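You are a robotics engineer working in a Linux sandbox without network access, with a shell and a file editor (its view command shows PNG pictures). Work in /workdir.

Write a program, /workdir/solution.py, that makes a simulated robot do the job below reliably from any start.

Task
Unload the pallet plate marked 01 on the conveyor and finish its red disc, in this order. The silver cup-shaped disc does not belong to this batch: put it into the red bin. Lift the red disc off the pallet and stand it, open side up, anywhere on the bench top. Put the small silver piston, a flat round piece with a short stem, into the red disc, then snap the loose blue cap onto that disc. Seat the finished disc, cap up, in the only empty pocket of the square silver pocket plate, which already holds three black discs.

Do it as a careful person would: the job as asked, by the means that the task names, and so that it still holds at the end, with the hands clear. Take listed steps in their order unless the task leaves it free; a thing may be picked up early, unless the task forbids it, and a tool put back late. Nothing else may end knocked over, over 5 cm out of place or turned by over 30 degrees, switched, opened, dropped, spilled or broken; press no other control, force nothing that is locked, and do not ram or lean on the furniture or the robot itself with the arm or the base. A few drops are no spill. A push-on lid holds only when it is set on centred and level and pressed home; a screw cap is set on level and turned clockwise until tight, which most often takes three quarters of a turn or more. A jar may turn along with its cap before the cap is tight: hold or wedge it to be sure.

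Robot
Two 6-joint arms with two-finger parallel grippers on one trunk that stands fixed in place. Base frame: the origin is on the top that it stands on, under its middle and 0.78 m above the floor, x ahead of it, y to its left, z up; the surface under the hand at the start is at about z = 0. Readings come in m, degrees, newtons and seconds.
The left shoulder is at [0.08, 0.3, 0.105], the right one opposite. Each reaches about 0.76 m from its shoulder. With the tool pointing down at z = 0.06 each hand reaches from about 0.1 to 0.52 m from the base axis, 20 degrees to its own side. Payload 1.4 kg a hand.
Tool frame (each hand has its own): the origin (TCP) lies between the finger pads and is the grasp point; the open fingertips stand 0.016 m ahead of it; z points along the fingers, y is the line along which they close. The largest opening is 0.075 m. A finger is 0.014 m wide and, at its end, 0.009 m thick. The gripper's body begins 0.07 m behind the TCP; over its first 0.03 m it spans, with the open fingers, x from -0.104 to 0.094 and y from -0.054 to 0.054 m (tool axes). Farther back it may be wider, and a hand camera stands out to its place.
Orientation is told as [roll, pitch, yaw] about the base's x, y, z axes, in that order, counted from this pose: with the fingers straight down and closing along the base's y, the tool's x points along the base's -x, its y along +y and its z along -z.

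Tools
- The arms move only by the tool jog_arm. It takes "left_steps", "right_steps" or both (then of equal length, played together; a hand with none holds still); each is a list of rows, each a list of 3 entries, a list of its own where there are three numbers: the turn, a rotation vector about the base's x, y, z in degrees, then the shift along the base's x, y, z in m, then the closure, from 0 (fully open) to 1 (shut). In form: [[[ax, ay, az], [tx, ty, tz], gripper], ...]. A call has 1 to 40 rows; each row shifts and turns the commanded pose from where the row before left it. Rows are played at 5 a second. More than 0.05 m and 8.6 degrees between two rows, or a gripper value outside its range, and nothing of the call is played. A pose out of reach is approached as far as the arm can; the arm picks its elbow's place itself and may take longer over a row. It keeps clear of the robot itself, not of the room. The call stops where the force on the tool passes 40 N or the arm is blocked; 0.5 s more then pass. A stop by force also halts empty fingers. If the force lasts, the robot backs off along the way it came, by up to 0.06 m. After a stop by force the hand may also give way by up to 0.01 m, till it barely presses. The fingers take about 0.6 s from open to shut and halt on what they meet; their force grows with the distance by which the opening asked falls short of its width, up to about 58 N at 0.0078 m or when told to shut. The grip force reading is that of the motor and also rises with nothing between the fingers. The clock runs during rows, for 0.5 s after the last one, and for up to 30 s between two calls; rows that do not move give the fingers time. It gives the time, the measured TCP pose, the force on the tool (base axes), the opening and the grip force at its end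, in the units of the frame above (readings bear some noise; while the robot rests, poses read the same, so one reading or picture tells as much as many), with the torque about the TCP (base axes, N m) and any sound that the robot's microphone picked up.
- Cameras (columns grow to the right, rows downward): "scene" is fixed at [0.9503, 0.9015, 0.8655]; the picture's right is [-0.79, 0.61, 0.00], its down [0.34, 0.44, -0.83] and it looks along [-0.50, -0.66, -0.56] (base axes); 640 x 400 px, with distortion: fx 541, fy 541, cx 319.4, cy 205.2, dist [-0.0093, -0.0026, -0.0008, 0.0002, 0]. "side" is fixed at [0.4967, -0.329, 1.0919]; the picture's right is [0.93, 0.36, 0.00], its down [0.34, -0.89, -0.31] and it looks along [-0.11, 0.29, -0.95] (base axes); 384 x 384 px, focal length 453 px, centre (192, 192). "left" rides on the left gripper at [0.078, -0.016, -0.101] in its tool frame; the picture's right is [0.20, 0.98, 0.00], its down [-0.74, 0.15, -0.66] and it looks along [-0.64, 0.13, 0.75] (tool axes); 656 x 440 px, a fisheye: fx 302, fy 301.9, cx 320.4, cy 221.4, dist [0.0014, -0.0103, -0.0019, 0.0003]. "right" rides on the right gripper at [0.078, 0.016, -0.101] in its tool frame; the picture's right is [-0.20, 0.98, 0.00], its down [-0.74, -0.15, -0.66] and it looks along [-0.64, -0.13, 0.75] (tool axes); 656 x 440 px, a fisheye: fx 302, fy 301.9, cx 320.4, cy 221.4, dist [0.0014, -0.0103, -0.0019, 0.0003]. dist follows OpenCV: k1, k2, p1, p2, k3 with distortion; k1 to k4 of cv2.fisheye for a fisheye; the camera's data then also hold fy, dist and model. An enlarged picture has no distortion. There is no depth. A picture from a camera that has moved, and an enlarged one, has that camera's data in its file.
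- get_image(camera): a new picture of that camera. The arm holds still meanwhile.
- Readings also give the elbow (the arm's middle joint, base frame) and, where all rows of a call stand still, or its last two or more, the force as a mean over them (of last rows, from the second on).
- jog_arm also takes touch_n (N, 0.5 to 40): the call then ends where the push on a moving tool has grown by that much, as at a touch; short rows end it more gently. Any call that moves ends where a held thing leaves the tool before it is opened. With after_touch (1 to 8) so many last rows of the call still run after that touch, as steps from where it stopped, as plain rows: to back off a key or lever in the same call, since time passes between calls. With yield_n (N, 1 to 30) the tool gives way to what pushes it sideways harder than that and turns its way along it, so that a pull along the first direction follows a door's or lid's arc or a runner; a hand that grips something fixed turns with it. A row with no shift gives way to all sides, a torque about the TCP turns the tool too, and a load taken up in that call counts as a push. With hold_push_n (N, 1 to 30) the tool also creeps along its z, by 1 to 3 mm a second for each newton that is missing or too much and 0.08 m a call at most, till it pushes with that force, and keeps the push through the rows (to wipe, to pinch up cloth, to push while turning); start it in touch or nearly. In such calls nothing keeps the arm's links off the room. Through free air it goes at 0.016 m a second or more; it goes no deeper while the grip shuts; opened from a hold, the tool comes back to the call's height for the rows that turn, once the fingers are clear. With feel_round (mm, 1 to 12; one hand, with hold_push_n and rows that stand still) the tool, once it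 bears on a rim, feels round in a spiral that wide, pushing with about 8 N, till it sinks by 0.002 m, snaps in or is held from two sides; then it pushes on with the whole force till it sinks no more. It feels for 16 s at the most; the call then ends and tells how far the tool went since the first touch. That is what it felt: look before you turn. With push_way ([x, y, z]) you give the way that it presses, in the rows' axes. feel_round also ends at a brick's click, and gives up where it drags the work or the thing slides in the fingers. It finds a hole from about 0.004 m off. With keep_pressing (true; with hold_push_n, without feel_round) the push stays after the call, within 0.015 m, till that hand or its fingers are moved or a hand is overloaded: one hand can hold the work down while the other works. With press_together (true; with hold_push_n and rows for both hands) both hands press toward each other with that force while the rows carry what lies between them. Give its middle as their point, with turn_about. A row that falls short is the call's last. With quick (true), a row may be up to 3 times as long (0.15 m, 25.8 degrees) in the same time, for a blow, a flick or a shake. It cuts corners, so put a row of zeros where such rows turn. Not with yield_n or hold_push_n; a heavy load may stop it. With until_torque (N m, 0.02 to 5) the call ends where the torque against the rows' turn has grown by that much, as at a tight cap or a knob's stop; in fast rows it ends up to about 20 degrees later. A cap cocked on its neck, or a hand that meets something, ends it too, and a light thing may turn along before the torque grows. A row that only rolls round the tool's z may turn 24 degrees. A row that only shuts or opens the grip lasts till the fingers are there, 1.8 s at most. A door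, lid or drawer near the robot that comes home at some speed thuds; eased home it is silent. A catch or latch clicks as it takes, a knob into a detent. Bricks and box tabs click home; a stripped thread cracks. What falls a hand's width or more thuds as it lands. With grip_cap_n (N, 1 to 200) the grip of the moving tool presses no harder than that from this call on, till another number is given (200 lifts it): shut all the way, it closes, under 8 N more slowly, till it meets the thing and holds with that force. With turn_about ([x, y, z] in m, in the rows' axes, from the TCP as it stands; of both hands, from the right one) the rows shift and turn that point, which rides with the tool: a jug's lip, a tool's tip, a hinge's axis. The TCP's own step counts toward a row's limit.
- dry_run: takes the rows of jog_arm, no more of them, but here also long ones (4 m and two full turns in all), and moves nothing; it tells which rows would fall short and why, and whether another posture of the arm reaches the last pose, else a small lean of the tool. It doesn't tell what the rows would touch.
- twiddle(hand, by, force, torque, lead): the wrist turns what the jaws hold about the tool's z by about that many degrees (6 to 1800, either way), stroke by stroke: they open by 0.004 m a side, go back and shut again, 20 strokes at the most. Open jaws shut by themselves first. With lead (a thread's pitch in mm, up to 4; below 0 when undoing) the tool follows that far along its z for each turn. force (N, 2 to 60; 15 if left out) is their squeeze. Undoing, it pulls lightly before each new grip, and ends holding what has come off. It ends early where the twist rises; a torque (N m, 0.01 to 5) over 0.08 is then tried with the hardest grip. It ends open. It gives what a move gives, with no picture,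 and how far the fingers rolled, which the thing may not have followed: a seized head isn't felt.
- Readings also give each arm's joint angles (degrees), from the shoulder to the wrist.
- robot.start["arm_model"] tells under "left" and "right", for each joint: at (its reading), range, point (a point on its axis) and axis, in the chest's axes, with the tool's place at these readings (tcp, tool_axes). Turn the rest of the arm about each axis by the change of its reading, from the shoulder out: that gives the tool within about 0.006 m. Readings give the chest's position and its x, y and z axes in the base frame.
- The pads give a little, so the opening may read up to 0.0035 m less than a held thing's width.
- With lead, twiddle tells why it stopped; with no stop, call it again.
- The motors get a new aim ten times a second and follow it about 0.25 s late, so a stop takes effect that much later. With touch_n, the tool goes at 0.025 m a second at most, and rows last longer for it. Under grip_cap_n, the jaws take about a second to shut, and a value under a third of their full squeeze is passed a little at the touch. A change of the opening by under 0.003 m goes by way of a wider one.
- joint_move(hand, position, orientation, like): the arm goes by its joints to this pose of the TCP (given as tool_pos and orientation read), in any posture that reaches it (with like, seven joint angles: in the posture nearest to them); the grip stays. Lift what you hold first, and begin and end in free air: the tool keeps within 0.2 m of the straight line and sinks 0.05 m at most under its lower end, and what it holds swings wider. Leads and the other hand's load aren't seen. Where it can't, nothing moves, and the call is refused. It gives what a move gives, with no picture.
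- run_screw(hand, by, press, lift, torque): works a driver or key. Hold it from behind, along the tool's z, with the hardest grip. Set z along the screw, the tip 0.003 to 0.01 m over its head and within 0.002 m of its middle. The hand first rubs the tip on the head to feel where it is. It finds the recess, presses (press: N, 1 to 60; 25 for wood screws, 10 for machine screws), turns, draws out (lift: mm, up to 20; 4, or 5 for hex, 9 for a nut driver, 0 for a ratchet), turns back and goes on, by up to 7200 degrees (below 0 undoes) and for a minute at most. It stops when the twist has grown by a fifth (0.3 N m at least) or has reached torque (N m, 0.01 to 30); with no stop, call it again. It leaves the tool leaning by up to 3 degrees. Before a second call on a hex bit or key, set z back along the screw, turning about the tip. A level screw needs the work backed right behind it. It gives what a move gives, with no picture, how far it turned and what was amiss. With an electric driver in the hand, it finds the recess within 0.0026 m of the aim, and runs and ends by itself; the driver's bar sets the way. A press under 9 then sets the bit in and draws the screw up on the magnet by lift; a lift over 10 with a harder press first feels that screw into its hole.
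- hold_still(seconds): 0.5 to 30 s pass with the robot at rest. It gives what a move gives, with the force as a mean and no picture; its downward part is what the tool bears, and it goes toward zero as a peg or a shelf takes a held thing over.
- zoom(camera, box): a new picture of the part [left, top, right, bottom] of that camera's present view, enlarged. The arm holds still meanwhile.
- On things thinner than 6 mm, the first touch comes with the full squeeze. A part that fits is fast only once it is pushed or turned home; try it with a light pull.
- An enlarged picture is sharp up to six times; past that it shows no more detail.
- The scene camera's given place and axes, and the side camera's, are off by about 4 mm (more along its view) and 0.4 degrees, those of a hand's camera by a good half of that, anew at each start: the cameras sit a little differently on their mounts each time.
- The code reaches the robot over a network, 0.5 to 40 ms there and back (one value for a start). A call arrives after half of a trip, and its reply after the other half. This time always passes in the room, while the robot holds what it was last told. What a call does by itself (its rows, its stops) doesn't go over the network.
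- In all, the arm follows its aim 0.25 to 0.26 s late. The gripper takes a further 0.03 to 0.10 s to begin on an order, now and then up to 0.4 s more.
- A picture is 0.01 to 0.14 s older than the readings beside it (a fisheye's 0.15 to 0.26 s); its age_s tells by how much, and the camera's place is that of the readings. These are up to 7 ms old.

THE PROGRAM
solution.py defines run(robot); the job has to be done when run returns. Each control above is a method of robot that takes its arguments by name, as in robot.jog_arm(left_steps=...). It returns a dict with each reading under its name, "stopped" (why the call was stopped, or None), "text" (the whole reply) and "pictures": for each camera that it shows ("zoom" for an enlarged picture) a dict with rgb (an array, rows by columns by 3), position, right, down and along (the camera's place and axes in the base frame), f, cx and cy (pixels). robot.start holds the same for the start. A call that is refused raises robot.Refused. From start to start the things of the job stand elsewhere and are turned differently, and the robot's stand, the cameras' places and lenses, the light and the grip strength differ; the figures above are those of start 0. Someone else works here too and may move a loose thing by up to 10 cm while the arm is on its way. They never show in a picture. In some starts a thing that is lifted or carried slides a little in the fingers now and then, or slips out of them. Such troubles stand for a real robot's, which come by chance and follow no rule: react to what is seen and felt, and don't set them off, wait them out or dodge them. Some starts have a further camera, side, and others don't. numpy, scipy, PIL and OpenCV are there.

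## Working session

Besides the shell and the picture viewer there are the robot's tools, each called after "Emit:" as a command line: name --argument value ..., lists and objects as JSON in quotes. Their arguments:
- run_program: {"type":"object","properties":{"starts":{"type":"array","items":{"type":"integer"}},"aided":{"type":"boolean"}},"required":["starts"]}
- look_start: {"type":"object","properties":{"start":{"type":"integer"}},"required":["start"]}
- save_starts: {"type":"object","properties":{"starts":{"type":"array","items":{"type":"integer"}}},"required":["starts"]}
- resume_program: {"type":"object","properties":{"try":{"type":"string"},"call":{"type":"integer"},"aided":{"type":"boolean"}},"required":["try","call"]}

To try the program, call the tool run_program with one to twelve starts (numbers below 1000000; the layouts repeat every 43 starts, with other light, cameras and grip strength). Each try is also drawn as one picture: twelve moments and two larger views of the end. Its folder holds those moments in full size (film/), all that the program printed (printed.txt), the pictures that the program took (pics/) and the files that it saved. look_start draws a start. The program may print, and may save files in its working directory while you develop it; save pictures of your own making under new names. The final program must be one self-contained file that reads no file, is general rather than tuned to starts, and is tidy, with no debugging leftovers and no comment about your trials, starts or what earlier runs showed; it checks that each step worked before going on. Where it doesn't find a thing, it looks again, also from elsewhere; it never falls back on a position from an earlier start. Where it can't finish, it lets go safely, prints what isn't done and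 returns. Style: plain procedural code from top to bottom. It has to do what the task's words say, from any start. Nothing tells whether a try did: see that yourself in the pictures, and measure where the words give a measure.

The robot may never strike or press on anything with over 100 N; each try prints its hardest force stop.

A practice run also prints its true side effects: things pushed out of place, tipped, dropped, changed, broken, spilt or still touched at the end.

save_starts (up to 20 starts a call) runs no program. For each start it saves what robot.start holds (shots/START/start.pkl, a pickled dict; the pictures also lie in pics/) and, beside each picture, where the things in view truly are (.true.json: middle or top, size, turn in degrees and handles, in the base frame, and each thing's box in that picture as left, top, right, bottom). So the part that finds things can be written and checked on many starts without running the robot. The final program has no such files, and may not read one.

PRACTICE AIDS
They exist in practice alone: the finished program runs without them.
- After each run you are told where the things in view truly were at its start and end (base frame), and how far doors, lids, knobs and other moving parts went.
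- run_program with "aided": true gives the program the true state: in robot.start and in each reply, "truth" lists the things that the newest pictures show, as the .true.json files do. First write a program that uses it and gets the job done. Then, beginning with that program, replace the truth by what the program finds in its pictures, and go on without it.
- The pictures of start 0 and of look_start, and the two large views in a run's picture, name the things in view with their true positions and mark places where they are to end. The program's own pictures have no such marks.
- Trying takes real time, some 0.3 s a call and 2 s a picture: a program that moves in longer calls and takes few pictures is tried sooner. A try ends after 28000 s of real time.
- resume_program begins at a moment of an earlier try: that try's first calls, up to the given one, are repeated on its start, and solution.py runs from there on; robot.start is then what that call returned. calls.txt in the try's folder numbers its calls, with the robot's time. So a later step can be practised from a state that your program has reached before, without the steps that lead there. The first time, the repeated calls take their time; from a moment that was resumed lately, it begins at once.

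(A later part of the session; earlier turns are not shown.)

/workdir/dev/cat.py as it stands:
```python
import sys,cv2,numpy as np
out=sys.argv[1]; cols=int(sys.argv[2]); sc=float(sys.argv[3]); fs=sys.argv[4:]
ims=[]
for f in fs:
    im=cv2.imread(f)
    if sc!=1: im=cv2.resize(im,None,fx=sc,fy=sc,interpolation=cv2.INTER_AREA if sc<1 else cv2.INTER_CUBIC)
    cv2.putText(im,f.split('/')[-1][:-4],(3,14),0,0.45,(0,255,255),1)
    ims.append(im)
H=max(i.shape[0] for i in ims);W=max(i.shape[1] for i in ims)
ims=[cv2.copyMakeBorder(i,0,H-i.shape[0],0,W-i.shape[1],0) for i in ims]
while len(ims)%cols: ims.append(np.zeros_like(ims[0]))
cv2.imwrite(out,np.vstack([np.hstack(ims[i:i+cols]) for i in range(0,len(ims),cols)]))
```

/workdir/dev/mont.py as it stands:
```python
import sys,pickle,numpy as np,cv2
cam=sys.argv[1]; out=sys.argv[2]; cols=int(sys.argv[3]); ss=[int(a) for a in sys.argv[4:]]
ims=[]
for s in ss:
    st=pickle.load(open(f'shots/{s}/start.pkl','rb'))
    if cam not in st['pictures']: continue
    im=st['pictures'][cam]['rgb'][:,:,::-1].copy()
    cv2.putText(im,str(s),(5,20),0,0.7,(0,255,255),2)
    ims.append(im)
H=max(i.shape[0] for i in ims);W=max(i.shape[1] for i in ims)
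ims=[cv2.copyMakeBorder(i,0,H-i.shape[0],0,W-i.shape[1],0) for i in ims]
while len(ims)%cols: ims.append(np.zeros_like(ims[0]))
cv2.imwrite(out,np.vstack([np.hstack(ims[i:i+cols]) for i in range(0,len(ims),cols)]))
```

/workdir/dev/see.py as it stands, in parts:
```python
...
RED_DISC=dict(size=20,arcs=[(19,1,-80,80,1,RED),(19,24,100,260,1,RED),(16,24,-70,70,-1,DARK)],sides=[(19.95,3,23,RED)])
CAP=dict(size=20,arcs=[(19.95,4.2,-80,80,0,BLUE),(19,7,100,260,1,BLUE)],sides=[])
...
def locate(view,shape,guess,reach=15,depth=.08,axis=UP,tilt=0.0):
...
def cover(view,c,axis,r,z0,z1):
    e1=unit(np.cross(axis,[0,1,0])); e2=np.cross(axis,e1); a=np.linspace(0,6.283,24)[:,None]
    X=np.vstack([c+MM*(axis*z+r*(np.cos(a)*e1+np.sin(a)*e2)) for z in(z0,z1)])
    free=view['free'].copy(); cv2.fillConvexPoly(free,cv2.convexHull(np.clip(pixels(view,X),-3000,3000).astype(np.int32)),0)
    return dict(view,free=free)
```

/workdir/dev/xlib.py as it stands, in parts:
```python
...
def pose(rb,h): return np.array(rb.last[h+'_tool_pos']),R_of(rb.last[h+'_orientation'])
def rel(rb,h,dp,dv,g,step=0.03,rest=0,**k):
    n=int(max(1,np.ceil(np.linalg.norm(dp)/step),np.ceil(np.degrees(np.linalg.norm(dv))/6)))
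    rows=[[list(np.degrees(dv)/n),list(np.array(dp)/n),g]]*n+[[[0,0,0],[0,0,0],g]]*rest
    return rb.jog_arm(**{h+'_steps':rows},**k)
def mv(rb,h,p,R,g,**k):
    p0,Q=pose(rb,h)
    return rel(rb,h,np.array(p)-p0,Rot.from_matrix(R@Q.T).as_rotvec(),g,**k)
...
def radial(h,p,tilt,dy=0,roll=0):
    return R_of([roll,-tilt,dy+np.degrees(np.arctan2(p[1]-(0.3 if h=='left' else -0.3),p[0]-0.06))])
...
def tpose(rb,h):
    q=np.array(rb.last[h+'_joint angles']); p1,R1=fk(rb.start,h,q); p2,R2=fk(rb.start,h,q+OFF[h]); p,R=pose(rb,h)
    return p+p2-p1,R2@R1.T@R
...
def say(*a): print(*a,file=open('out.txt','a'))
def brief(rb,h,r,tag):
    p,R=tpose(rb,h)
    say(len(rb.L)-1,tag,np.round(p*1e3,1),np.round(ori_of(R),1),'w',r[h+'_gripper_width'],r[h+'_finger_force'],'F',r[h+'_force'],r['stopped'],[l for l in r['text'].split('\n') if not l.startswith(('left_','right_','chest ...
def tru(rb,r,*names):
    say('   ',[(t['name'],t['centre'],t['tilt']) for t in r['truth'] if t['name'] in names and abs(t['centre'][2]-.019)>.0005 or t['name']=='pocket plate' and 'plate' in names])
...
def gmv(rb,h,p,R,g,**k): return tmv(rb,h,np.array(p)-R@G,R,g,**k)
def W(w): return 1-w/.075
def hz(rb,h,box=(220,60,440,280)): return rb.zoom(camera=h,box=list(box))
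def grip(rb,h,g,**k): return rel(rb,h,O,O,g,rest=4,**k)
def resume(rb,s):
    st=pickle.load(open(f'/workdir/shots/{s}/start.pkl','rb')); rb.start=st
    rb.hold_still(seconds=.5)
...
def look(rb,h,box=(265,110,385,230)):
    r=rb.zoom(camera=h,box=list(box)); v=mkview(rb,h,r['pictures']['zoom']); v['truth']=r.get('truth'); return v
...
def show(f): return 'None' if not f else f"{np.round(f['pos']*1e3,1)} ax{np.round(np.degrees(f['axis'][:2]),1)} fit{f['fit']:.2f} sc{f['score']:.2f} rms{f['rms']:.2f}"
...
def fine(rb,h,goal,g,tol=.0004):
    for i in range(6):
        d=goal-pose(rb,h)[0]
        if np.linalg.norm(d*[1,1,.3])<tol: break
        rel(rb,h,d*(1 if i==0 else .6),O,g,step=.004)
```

```bash
cd /workdir; cat >> dev/xlib.py <<'E'
def extra(r): return (r['stopped'] or '')[:110],[l for l in r['text'].split('\n') if not l.startswith(('left_','right_','chest','time_s','left joints','right joints','stopped'))]
def frameof(rb,h):
    d=pose(rb,h)[1][:,2]*[1,1,0]; d/=np.linalg.norm(d); l=np.cross(Z,d); return np.c_[d,l,Z]
E
cat > dev/x8.py <<'E'
def go(rb):
    resume(rb,28); h='left'; F=frameof(rb,h)
    held=np.array([3.9,0.3,21.6])*1e-3; disc=np.array([.243,-.004,.001]); rad=15.5
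    def see():
        v=look(rb,h,(255,85,395,225)); p,R=tpose(rb,h); c=p+R@held; tru(rb,v,'piston','cap','disc')
        return c,locate(cover(v,c,Z,rad,0,8),RED_DISC,disc,reach=12,depth=.03,tilt=3)['pos']
    def rep(tag,r=None):
        c2,d2=see(); say(len(rb.L)-1,tag,np.round((c2-d2)@F*1e3,1),'disc moved',np.round((d2-disc)@F*1e3,1),r and extra(r),r and r[h+'_force'])
    c,disc=see()
    fine(rb,h,pose(rb,h)[0]+disc+.027*Z-c,1); c,disc=see(); rep('spiral')
    r=rb.jog_arm(left_steps=[[[0,0,0],[0,0,0],1]]*10,hold_push_n=4,feel_round=2.5,push_way=[0,0,-1]); rep('   ',r)
    r=grip(rb,h,W(.011)); brief(rb,h,r,'open'); rep('open')
    rel(rb,h,.05*Z,O,W(.011),step=.005); tru(rb,hz(rb,h,(265,50,385,170)),'piston','disc')
    gmv(rb,h,[.25,.2,.12],radial(h,[.25,.2],25),0,n=1)
    h='right'; R=radial(h,disc,15); gmv(rb,h,disc+.07*Z,R,1); F=frameof(rb,h); rad=21
    v=look(rb,h,(255,85,395,225)); p,R=tpose(rb,h); f=locate(v,CAP,p+R@[.0046,0,.018],tilt=3); held=(f['pos']-p)@R; say(show(f),held)
    disc=locate(look(rb,h,(245,30,405,190)),RED_DISC,disc,reach=20,tilt=3)['pos']; p,R=tpose(rb,h)
    fine(rb,h,pose(rb,h)[0]+disc+.033*Z-(p+R@held),1); c,disc=see()
    fine(rb,h,pose(rb,h)[0]+disc+.027*Z-c,1); c,disc=see(); rep('cap hover')
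    r=rel(rb,h,-.012*Z,O,1,step=.001,touch_n=4); rep('touch',r)
    r=rb.jog_arm(right_steps=[[[0,0,0],[0,0,0],1]]*10,hold_push_n=5,feel_round=2.5,push_way=[0,0,-1]); rep('spiral',r)
    r=grip(rb,h,W(.05)); brief(rb,h,r,'open'); rep('open')
    rel(rb,h,.03*Z,O,W(.05),step=.005); v=look(rb,h,(255,60,395,200)); tru(rb,v,'piston','disc','cap')
    f=locate(v,CAP,disc+.023*Z,tilt=5); f2=locate(cover(v,f['pos'],Z,21,4,8),RED_DISC,disc,tilt=3); say(show(f),show(f2))
    grip(rb,h,1); R=radial(h,disc,0)
    gmv(rb,h,f2['pos']+.045*Z,R,1)
    r=rel(rb,h,-.02*Z,O,1,step=.001,touch_n=4); brief(rb,h,r,'touch top'); tru(rb,hz(rb,h),'piston','disc','cap')
    for n in (10,15,20,25,30):
        r=rb.jog_arm(right_steps=[[[0,0,0],[0,0,0],1]]*8,hold_push_n=n,push_way=[0,0,-1]); brief(rb,h,r,f'push {n}'); tru(rb,r,'cap')
    rel(rb,h,.03*Z,O,1,step=.005); v=look(rb,h,(255,60,395,200)); tru(rb,v,'piston','disc','cap')
E
cat dev/kin.py dev/vis.py dev/see.py dev/xlib.py dev/x8.py > solution.py
```

```text
(no output)
```

Emit:
resume_program --try "runs/008_start28" --call 85 --aided true

```text
start 28: the program ran to its end; ended at 159 s after 50 calls; force stops 0; side effects: none; picture: runs/013_start28/film.png
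truly, at the start (base frame, m): disc middle [0.564, -0.015, 0.161], turned 0.0 degrees; rejects bin middle [0.405, -0.27, 0.025], turned 131.0 degrees; disc middle [0.564, 0.111, 0.161], turned 0.0 degrees; work bench top [0.225, 0.4, 0.0], turned 0.0 degrees; piston middle [0.318, 0.094, 0.008], turned 139.0 degrees; silver plate second pocket top [0.347, 0.021, 0.008], turned 0.0 degrees; conveyor stop button middle [0.432, 0.399, 0.06], slid to -0.0 (shut 0.0, open 0.004); emergency stop middle [0.49, 0.399, 0.081], slid to 0.0 (shut 0.0, open 0.008); conveyor start button middle [0.432, 0.438, 0.06], slid to -0.0 (shut 0.0, open 0.004); belt speed dial middle [0.441, 0.485, 0.064], turned to 0.0 degrees (shut -45.0, open 45.0); parts scale middle [0.588, -0.35, 0.009], turned 0.0 degrees; cap middle [0.25, -0.172, 0.004], turned 0.0 degrees; destination switch middle [0.443, 0.553, 0.064], turned to -45.0 degrees (shut -45.0, open 45.0); disc middle [0.413, -0.045, 0.019], turned 0.0 degrees; disc middle [0.347, -0.045, 0.019], turned 0.0 degrees; main switch middle [0.496, 0.553, 0.064], turned to 90.0 degrees (shut 0.0, open 90.0)
truly, at the end (base frame, m): disc middle [0.404, -0.26, 0.016], turned -25.0 degrees; rejects bin middle [0.406, -0.268, 0.025], turned 131.0 degrees; disc middle [0.24, 0.005, 0.013], turned -45.0 degrees; work bench top [0.225, 0.4, 0.0], turned 0.0 degrees; piston middle [0.239, 0.004, 0.013], turned 107.0 degrees; silver plate second pocket top [0.347, 0.021, 0.008], turned 0.0 degrees; cap middle [0.24, 0.005, 0.025], turned 26.0 degrees; disc middle [0.347, -0.045, 0.019], turned 0.0 degrees; pocket plate middle [0.38, -0.012, 0.008], turned 0.0 degrees; cap middle [0.413, 0.021, 0.031], turned 0.0 degrees; disc middle [0.413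, 0.021, 0.019], turned 0.0 degrees; disc middle [0.413, -0.045, 0.019], turned 0.0 degrees; conveyor stop button middle [0.432, 0.399, 0.06], slid to -0.0 (shut 0.0, open 0.004); conveyor start button middle [0.432, 0.438, 0.06], slid to -0.0 (shut 0.0, open 0.004); emergency stop middle [0.49, 0.399, 0.081], slid to 0.0 (shut 0.0, open 0.008); belt speed dial middle [0.441, 0.485, 0.064], turned to 0.0 degrees (shut -45.0, open 45.0)
truly, parts that move: conveyor stop button slides from 0 (shut) to 4 (open) mm: -0 at the start, -0 to -0 on the way, -0 at the end; emergency stop slides from 0 (shut) to 8 (open) mm: 0 at the start, 0 to 0 on the way, 0 at the end; conveyor start button slides from 0 (shut) to 4 (open) mm: -0 at the start, -0 to -0 on the way, -0 at the end; belt speed dial turns from -45 (shut) to 45 (open) degrees: 0 at the start, 0 to 0 on the way, 0 at the end; destination switch turns from -45 (shut) to 45 (open) degrees: -45 at the start, -45 to -45 on the way, -45 at the end; main switch turns from 0 (shut) to 90 (open) degrees: 90 at the start, 90 to 90 on the way, 90 at the end
```

```bash
cd /workdir; R=runs/013_start28; cat $R/out.txt | tr -s ' ' | cut -c1-330 | sed "s/('disc', \[0.40[^)]*),\?//; s/('cap', \[0.413[^)]*),\?//" | uniq; F=($(ls $R/pics/*_zoom.png | tail -14)); python3 dev/cat.py tmp/a.png 4 0.6 ${F[0]} ${F[1]} ${F[2]} ${F[7]} ${F[9]} ${F[11]} ${F[12]} ${F[13]}
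```

```text
 [ ('disc', [0.241, -0.007, 0.013], 0), ('piston', [0.242, -0.006, 0.036], 0), ('cap', [0.247, -0.175, 0.059], 1), ]
 [ ('disc', [0.241, -0.007, 0.013], 0), ('piston', [0.242, -0.006, 0.035], 0), ('cap', [0.247, -0.175, 0.059], 1), ]
6 spiral [-0.3 1.3 27.1] disc moved [-0. -0. -0.] None None
 [ ('disc', [0.241, -0.005, 0.013], 0), ('piston', [0.241, -0.004, 0.032], 3), ('cap', [0.247, -0.175, 0.06], 1), ]
8 [ 0.2 0.4 24.3] disc moved [-2.2 3.1 -0.6] ('', ['the left tool went since the first touch: [-0.0007, 0.0014, -0.0007]']) [-1.2, 1.0, 3.0]
9 open [241.3 1.1 46.8] [ 0.1 -16.9 -59.7] w 0.0104 0.1 F [-1.7, 0.3, 3.9] None []
 [ ('disc', [0.242, -0.003, 0.012], 0), ('piston', [0.242, -0.003, 0.032], 4), ('cap', [0.247, -0.175, 0.06], 1), ]
10 open [ 0.4 -1.2 24.4] disc moved [-3.1 5. -0.5] None None
 [ ('disc', [0.239, 0.003, 0.013], 0), ('piston', [0.239, 0.002, 0.03], 17)]
[240.4 -5.8 61. ] ax[-0.6 1.2] fit1.00 sc0.52 rms0.05 [0.00409871 0.00022794 0.01781037]
 [ ('disc', [0.24, 0.005, 0.013], 0), ('piston', [0.239, 0.004, 0.013], 0), ('cap', [0.238, 0.004, 0.037], 1), ]
 [ ('disc', [0.24, 0.005, 0.013], 0), ('piston', [0.239, 0.004, 0.013], 0), ('cap', [0.239, 0.004, 0.032], 1), ]
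30 cap hover [ 0.4 0.2 27.1] disc moved [-0. 0. 0.1] None None
 [ ('disc', [0.24, 0.005, 0.013], 1), ('piston', [0.24, 0.004, 0.013], 1), ('cap', [0.24, 0.005, 0.028], 1), ]
32 touch [ 1.9 -0.8 22.4] disc moved [0.2 1.4 0.9] ('stopped in row 7 (right hand): the force on the tool changed by as much as was asked; the commanded pose now l', []) [0.6, 0.0, 2.5]
 [ ('disc', [0.24, 0.005, 0.013], 1), ('piston', [0.239, 0.004, 0.013], 1), ('cap', [0.239, 0.005, 0.025], 1), ]
34 spiral [ 1.4 -0.3 19.8] disc moved [0.5 2.4 0.3] ('stopped in row 10 (right hand): it sank and bears again, or is held from two sides; the commanded pose is now ', ['the right tool went since the first touch: [-0.0012, 0.0, -0.0028]', 'heard: snap']) [1.8, 2.9, 4.5]
35 open [237.3 11.6 37.9] [ -0.8 -15.9 60.7] w 0.0492 0.1 F [0.9, 0.2, 0.6] None []
 [ ('disc', [0.24, 0.005, 0.013], 0), ('piston', [0.239, 0.004, 0.013], 0), ('cap', [0.24, 0.005, 0.025], 0), ]
36 open [ 1.6 0.4 19.5] disc moved [0.5 2.4 0.4] None None
 [ ('disc', [0.24, 0.005, 0.013], 0), ('piston', [0.239, 0.004, 0.013], 0), ('cap', [0.24, 0.005, 0.025], 0), ]
[239. 11.4 21.6] ax[0. 0.5] fit1.00 sc0.72 rms0.04 [238.6 10.9 1.4] ax[-0.2 -0.1] fit0.73 sc0.33 rms0.03
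42 touch top [236.3 8.6 57.2] [-0.2 -7.7 60.3] w 0.0 20.1 F [-0.7, -1.3, 0.8] None []
 [ ('disc', [0.24, 0.005, 0.013], 0), ('piston', [0.239, 0.004, 0.013], 0), ('cap', [0.24, 0.005, 0.025], 0), ]
44 push 10 [236.3 8.6 57.2] [-0.2 -7.7 60.3] w 0.0 20.1 F [-0.7, -0.4, -0.4] None ["right hand out of reach, approached as far as the arm can: row 1 (row 1: the arm would meet the robot's body; short by 0.0 m and 0.0 degrees)"]
 [('cap', [0.24, 0.005, 0.025], 0), ]
45 push 15 [236.3 8.6 57.2] [-0.2 -7.7 60.3] w 0.0 19.6 F [-1.1, -0.2, 0.4] None ["right hand out of reach, approached as far as the arm can: row 1 (row 1: the arm would meet the robot's body; short by 0.0 m and 0.0 degrees)"]
 [('cap', [0.24, 0.005, 0.025], 0), ]
46 push 20 [236.3 8.6 57.2] [-0.2 -7.7 60.3] w 0.0 19.6 F [0.2, 0.2, 0.9] None ["right hand out of reach, approached as far as the arm can: row 1 (row 1: the arm would meet the robot's body; short by 0.0 m and 0.0 degrees)"]
 [('cap', [0.24, 0.005, 0.025], 0), ]
47 push 25 [236.3 8.6 57.2] [-0.2 -7.7 60.3] w 0.0 20.0 F [-0.4, -0.6, 0.9] None ["right hand out of reach, approached as far as the arm can: row 1 (row 1: the arm would meet the robot's body; short by 0.0 m and 0.0 degrees)"]
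 [('cap', [0.24, 0.005, 0.025], 0), ]
48 push 30 [236.3 8.6 57.2] [-0.2 -7.7 60.3] w 0.0 20.1 F [-0.8, -0.4, 0.6] None ["right hand out of reach, approached as far as the arm can: row 1 (row 1: the arm would meet the robot's body; short by 0.0 m and 0.0 degrees)"]
 [('cap', [0.24, 0.005, 0.025], 0), ]
 [ ('disc', [0.24, 0.005, 0.013], 0), ('piston', [0.239, 0.004, 0.013], 0), ('cap', [0.24, 0.005, 0.025], 0), ]
```

View /workdir/tmp/a.png

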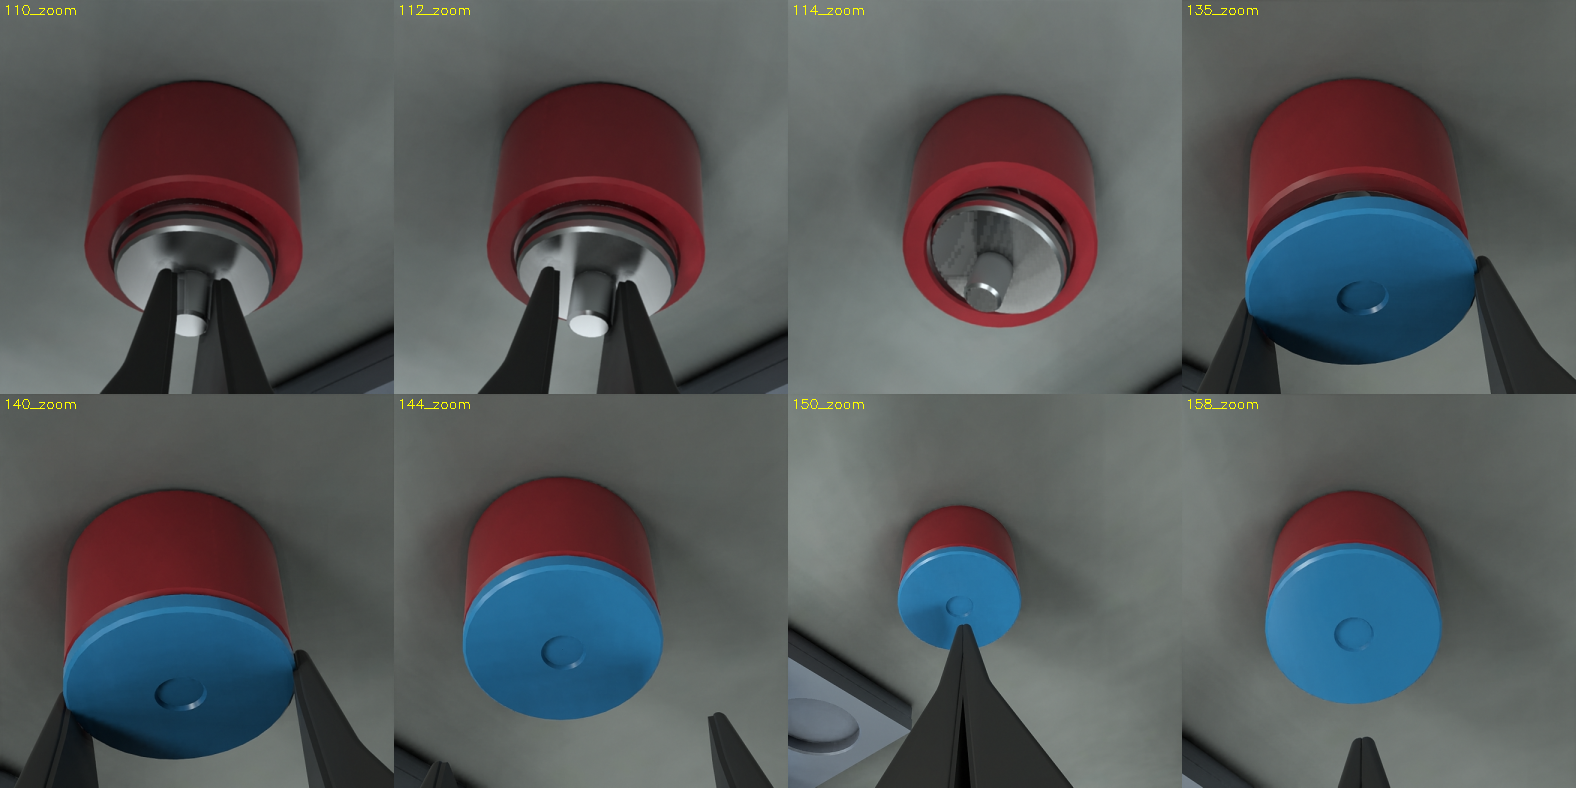

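```bash
cd /workdir; sed -n '91,94p;116,120p' runs/013_start28/calls.txt; python3 dev/mont.py scene tmp/m1.png 3 27 17 12 36 38 20; cat > dev/x9.py <<'E'
def go(rb):
    rb.jog_arm(left_steps=[[[0,0,7.5],[-.033,.025,.015],0]]*6)
    mv(rb,'left',[.18,.45,.2],radial('left',[.18,.45],25),0)
    h='right'; p0,Q=pose(rb,h)
    for t,z in ((0,.02),(15,.02),(15,.1),(40,.02),(30,.2)):
        say('tilt',t,'z',z,'y from -.25 by .05')
        for x in (.08,.12,.16,.2,.24,.28,.32):
            o=''
            for y in np.arange(-.25,.21,.05):
                p=np.array([x,y,z]); R=radial(h,p,t)
                r=rb.dry_run(right_steps=[[list(np.degrees(Rot.from_matrix(R@Q.T).as_rotvec())),list(p-p0),0]])['text']
                o+='B' if 'body' in r else 'J' if 'joint' in r and 'short' in r else '?' if 'short' in r else '.'
            say(x,o)
    say(r)
E
cat dev/kin.py dev/vis.py dev/see.py dev/xlib.py dev/x9.py > solution.py
```

```text
91 81.6 s zoom
92 99.2 s jog_arm
93 99.2 s zoom
94 101.3 s jog_arm
116 121.2 s jog_arm
117 121.2 s zoom
118 138.2 s jog_arm
119 138.2 s zoom
120 140.1 s jog_arm
```

View /workdir/tmp/m1.png

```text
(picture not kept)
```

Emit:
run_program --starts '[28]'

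```text
start 28: the program ran to its end; ended at 6 s after 352 calls; force stops 0; side effects: none; picture: runs/014_start28/film.png
truly, at the start (base frame, m): disc middle [0.564, -0.015, 0.161], turned 0.0 degrees; rejects bin middle [0.405, -0.27, 0.025], turned 131.0 degrees; disc middle [0.564, 0.111, 0.161], turned 0.0 degrees; work bench top [0.225, 0.4, 0.0], turned 0.0 degrees; piston middle [0.318, 0.094, 0.008], turned 139.0 degrees; silver plate second pocket top [0.347, 0.021, 0.008], turned 0.0 degrees; conveyor stop button middle [0.432, 0.399, 0.06], slid to -0.0 (shut 0.0, open 0.004); emergency stop middle [0.49, 0.399, 0.081], slid to 0.0 (shut 0.0, open 0.008); conveyor start button middle [0.432, 0.438, 0.06], slid to -0.0 (shut 0.0, open 0.004); belt speed dial middle [0.441, 0.485, 0.064], turned to 0.0 degrees (shut -45.0, open 45.0); parts scale middle [0.588, -0.35, 0.009], turned 0.0 degrees; cap middle [0.25, -0.172, 0.004], turned 0.0 degrees; destination switch middle [0.443, 0.553, 0.064], turned to -45.0 degrees (shut -45.0, open 45.0); disc middle [0.413, -0.045, 0.019], turned 0.0 degrees; disc middle [0.347, -0.045, 0.019], turned 0.0 degrees; main switch middle [0.496, 0.553, 0.064], turned to 90.0 degrees (shut 0.0, open 90.0)
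truly, at the end (base frame, m): disc middle [0.564, -0.015, 0.161], turned 0.0 degrees; rejects bin middle [0.405, -0.27, 0.025], turned 131.0 degrees; disc middle [0.564, 0.111, 0.161], turned 0.0 degrees; work bench top [0.225, 0.4, 0.0], turned 0.0 degrees; piston middle [0.318, 0.094, 0.008], turned 139.0 degrees; silver plate second pocket top [0.347, 0.021, 0.008], turned 0.0 degrees; parts scale middle [0.588, -0.35, 0.009], turned 0.0 degrees; cap middle [0.25, -0.172, 0.004], turned 0.0 degrees; disc tray middle [0.265, 0.55, 0.008], turned 0.0 degrees; disc middle [0.413, -0.045, 0.019], turned 0.0 degrees; disc middle [0.347, -0.045, 0.019], turned 0.0 degrees; parts scale tare button middle [0.64, -0.412, 0.019], slid to -0.0 (shut 0.0, open 0.002); conveyor start button middle [0.432, 0.438, 0.06], slid to -0.0 (shut 0.0, open 0.004); conveyor stop button middle [0.432, 0.399, 0.06], slid to -0.0 (shut 0.0, open 0.004); belt speed dial middle [0.441, 0.485, 0.064], turned to 0.0 degrees (shut -45.0, open 45.0); pocket plate middle [0.38, -0.012, 0.008], turned 0.0 degrees
truly, parts that move: conveyor stop button slides from 0 (shut) to 4 (open) mm: -0 at the start, -0 to -0 on the way, -0 at the end; emergency stop slides from 0 (shut) to 8 (open) mm: 0 at the start, 0 to 0 on the way, 0 at the end; conveyor start button slides from 0 (shut) to 4 (open) mm: -0 at the start, -0 to -0 on the way, -0 at the end; belt speed dial turns from -45 (shut) to 45 (open) degrees: 0 at the start, 0 to 0 on the way, 0 at the end; destination switch turns from -45 (shut) to 45 (open) degrees: -45 at the start, -45 to -45 on the way, -45 at the end; main switch turns from 0 (shut) to 90 (open) degrees: 90 at the start, 90 to 90 on the way, 90 at the end; parts scale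 tare button slides from 0 (shut) to 2 (open) mm: -0 at the start, -0 to -0 on the way, -0 at the end
```

```bash
cd /workdir; cat runs/014_start28/out.txt | paste - - - - - - - -
```

```text
tilt 0 z 0.02 y from -.25 by .05	0.08 BBBBBBB.?B	0.12 BBB.....B?	0.16 BB.......J	0.2 B.......JJ	0.24 ........JJ	0.28 ........JJ	0.32 .......JJJ
tilt 15 z 0.02 y from -.25 by .05	0.08 BBBBBBB.BB	0.12 BBB.....BB	0.16 BBB......?	0.2 BB........	0.24 B.........	0.28 .........?	0.32 .........?
tilt 15 z 0.1 y from -.25 by .05	0.08 BB......??	0.12 BB.......?	0.16 BB.......J	0.2 .........J	0.24 .........J	0.28 .........J	0.32 ........JJ
tilt 40 z 0.02 y from -.25 by .05	0.08 BBBBBBBBBB	0.12 BBBBB....B	0.16 BBBB......	0.2 BBBB......	0.24 BB........	0.28 ..........	0.32 ..........
tilt 30 z 0.2 y from -.25 by .05	0.08 J.......??	0.12 ..........	0.16 .........J	0.2 .........J	0.24 .........J	0.28 .........J	0.32 ........JJ
right hand would fall short: row 1 (row 1: joint 4 at its end (1 is at the shoulder); short by 0.098 m and 13.0 degrees; no clear posture reaches the last pose from here; it does with the tool turned by [13.0, -7.0, 0.0] degrees about the base axes)							
```

```bash
cd /workdir; ls; ls dev runs; cat dev/kin.py dev/vis.py
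```

```text
dev
pics
runs
shots
solution.py
start0
tmp
dev:
cal.py
cal2.py
cat.py
kin.py
lay.py
mont.py
prof.py
see.py
t1.py
t2.py
t3.py
t4.py
unwrap.py
vis.py
x1.py
x2.py
x3.py
x4.py
x5.py
x6.py
x7.py
x8.py
x9.py
xlib.py

runs:
004_start0
005_start23
005_start28
006_start28
007_start28
008_start28
009_start28
010_start28
011_start28
012_start28
013_start28
014_start28
import numpy as np, cv2, pickle
from scipy.spatial.transform import Rotation as Rot
R0=np.diag([-1.,1.,-1.])
def rot(v): return Rot.from_rotvec(v).as_matrix()
def R_of(o): return Rot.from_euler('xyz',o,degrees=True).as_matrix()@R0
def ori_of(R): return Rot.from_matrix(R@R0).as_euler('xyz',degrees=True)
def fk(st,hand,q,all=False):
    m=st['arm_model'][hand]; R=np.eye(3); t=np.array(st['chest position'],float); J=[]
    for i in range(7):
        a=np.array(m['axis'][i]); 
        if not a.any(): continue
        a=a/np.linalg.norm(a); p=np.array(m['point'][i])
        J.append((R@p+t,R@a))
        Q=rot(a*np.radians(q[i]-m['at'][i])); t=t+R@(p-Q@p); R=R@Q
    Rt=Rot.from_matrix(np.array(m['tool_axes']).T).as_matrix()
    if all: return R@np.array(m['tcp'])+t, R@Rt, J
    return R@np.array(m['tcp'])+t, R@Rt
IDX=[0,1,3,4,5,6]
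def ik(st,hand,p,R,q0=None):
    m=st['arm_model'][hand]; q=np.array(q0 if q0 is not None else m['at'],float); rg=np.array(m['range'])
    for it in range(60):
        pp,RR,J=fk(st,hand,q,True)
        e=np.r_[p-pp,0.2*Rot.from_matrix(R@RR.T).as_rotvec()]
        if np.linalg.norm(e)<1e-5: break
        A=np.array([np.r_[np.cross(a,pp-o),0.2*a] for o,a in J]).T
        d=np.linalg.solve(A.T@A+1e-5*np.eye(6),A.T@e); d*=min(1,0.4/np.abs(d).max())
        q[IDX]+=np.degrees(d)
    ok=np.linalg.norm(e)<1e-4
    return q,(min((q-rg[:,0])[IDX].min(),(rg[:,1]-q)[IDX].min()) if ok else -99)
from scipy import ndimage as ndi
def cam_of(pic):
    R=Rot.from_matrix(np.array([pic['right'],pic['down'],pic['along']],float).T).as_matrix()
    return np.array(pic['position'],float),R
def proj(pic,X):
    """camera-frame points to pixels"""
    X=np.asarray(X,float); m=pic.get('model'); fy=pic.get('fy',pic['f'])
    if m=='fisheye':
        r=np.hypot(X[...,0],X[...,1])+1e-12; t=np.arctan2(r,X[...,2]); k=pic['dist']; t2=t*t
        s=t*(1+t2*(k[0]+t2*(k[1]+t2*(k[2]+t2*k[3]))))/r; x=X[...,0]*s; y=X[...,1]*s
    else:
        z=np.maximum(X[...,2],1e-3); x=X[...,0]/z; y=X[...,1]/z
        if m=='radial':
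            k1,k2,p1,p2,k3=pic['dist']; r2=np.minimum(x*x+y*y,2); s=1+r2*(k1+r2*(k2+r2*k3))
            x,y=x*s+2*p1*x*y+p2*(r2+2*x*x),y*s+p1*(r2+2*y*y)+2*p2*x*y
    return np.stack([pic['f']*x+pic['cx'],fy*y+pic['cy']],-1)
def samp(im,uv):
    sh=uv.shape[:-1]; u=uv.reshape(-1,2).astype(np.float32)
    n=len(u); w=1024; pad=(-n)%w; u=np.vstack([u,np.zeros((pad,2),np.float32)]).reshape(-1,w,2)
    o=cv2.remap(im,u,None,cv2.INTER_LINEAR,borderMode=cv2.BORDER_REPLICATE)
    return o.reshape(-1,*im.shape[2:])[:n].reshape(*sh,*im.shape[2:])
def circ(c,r,n=48):
    a=np.arange(n)*2*np.pi/n
    return np.array(c)+r*np.c_[np.cos(a),np.sin(a),0*a],np.c_[-np.sin(a),np.cos(a),0*a]
def seg(a,b,n=30):
    a=np.array(a,float);b=np.array(b,float); t=(np.arange(n)+.5)/n
    return a+t[:,None]*(b-a),np.tile((b-a)/np.linalg.norm(b-a),(n,1))
```

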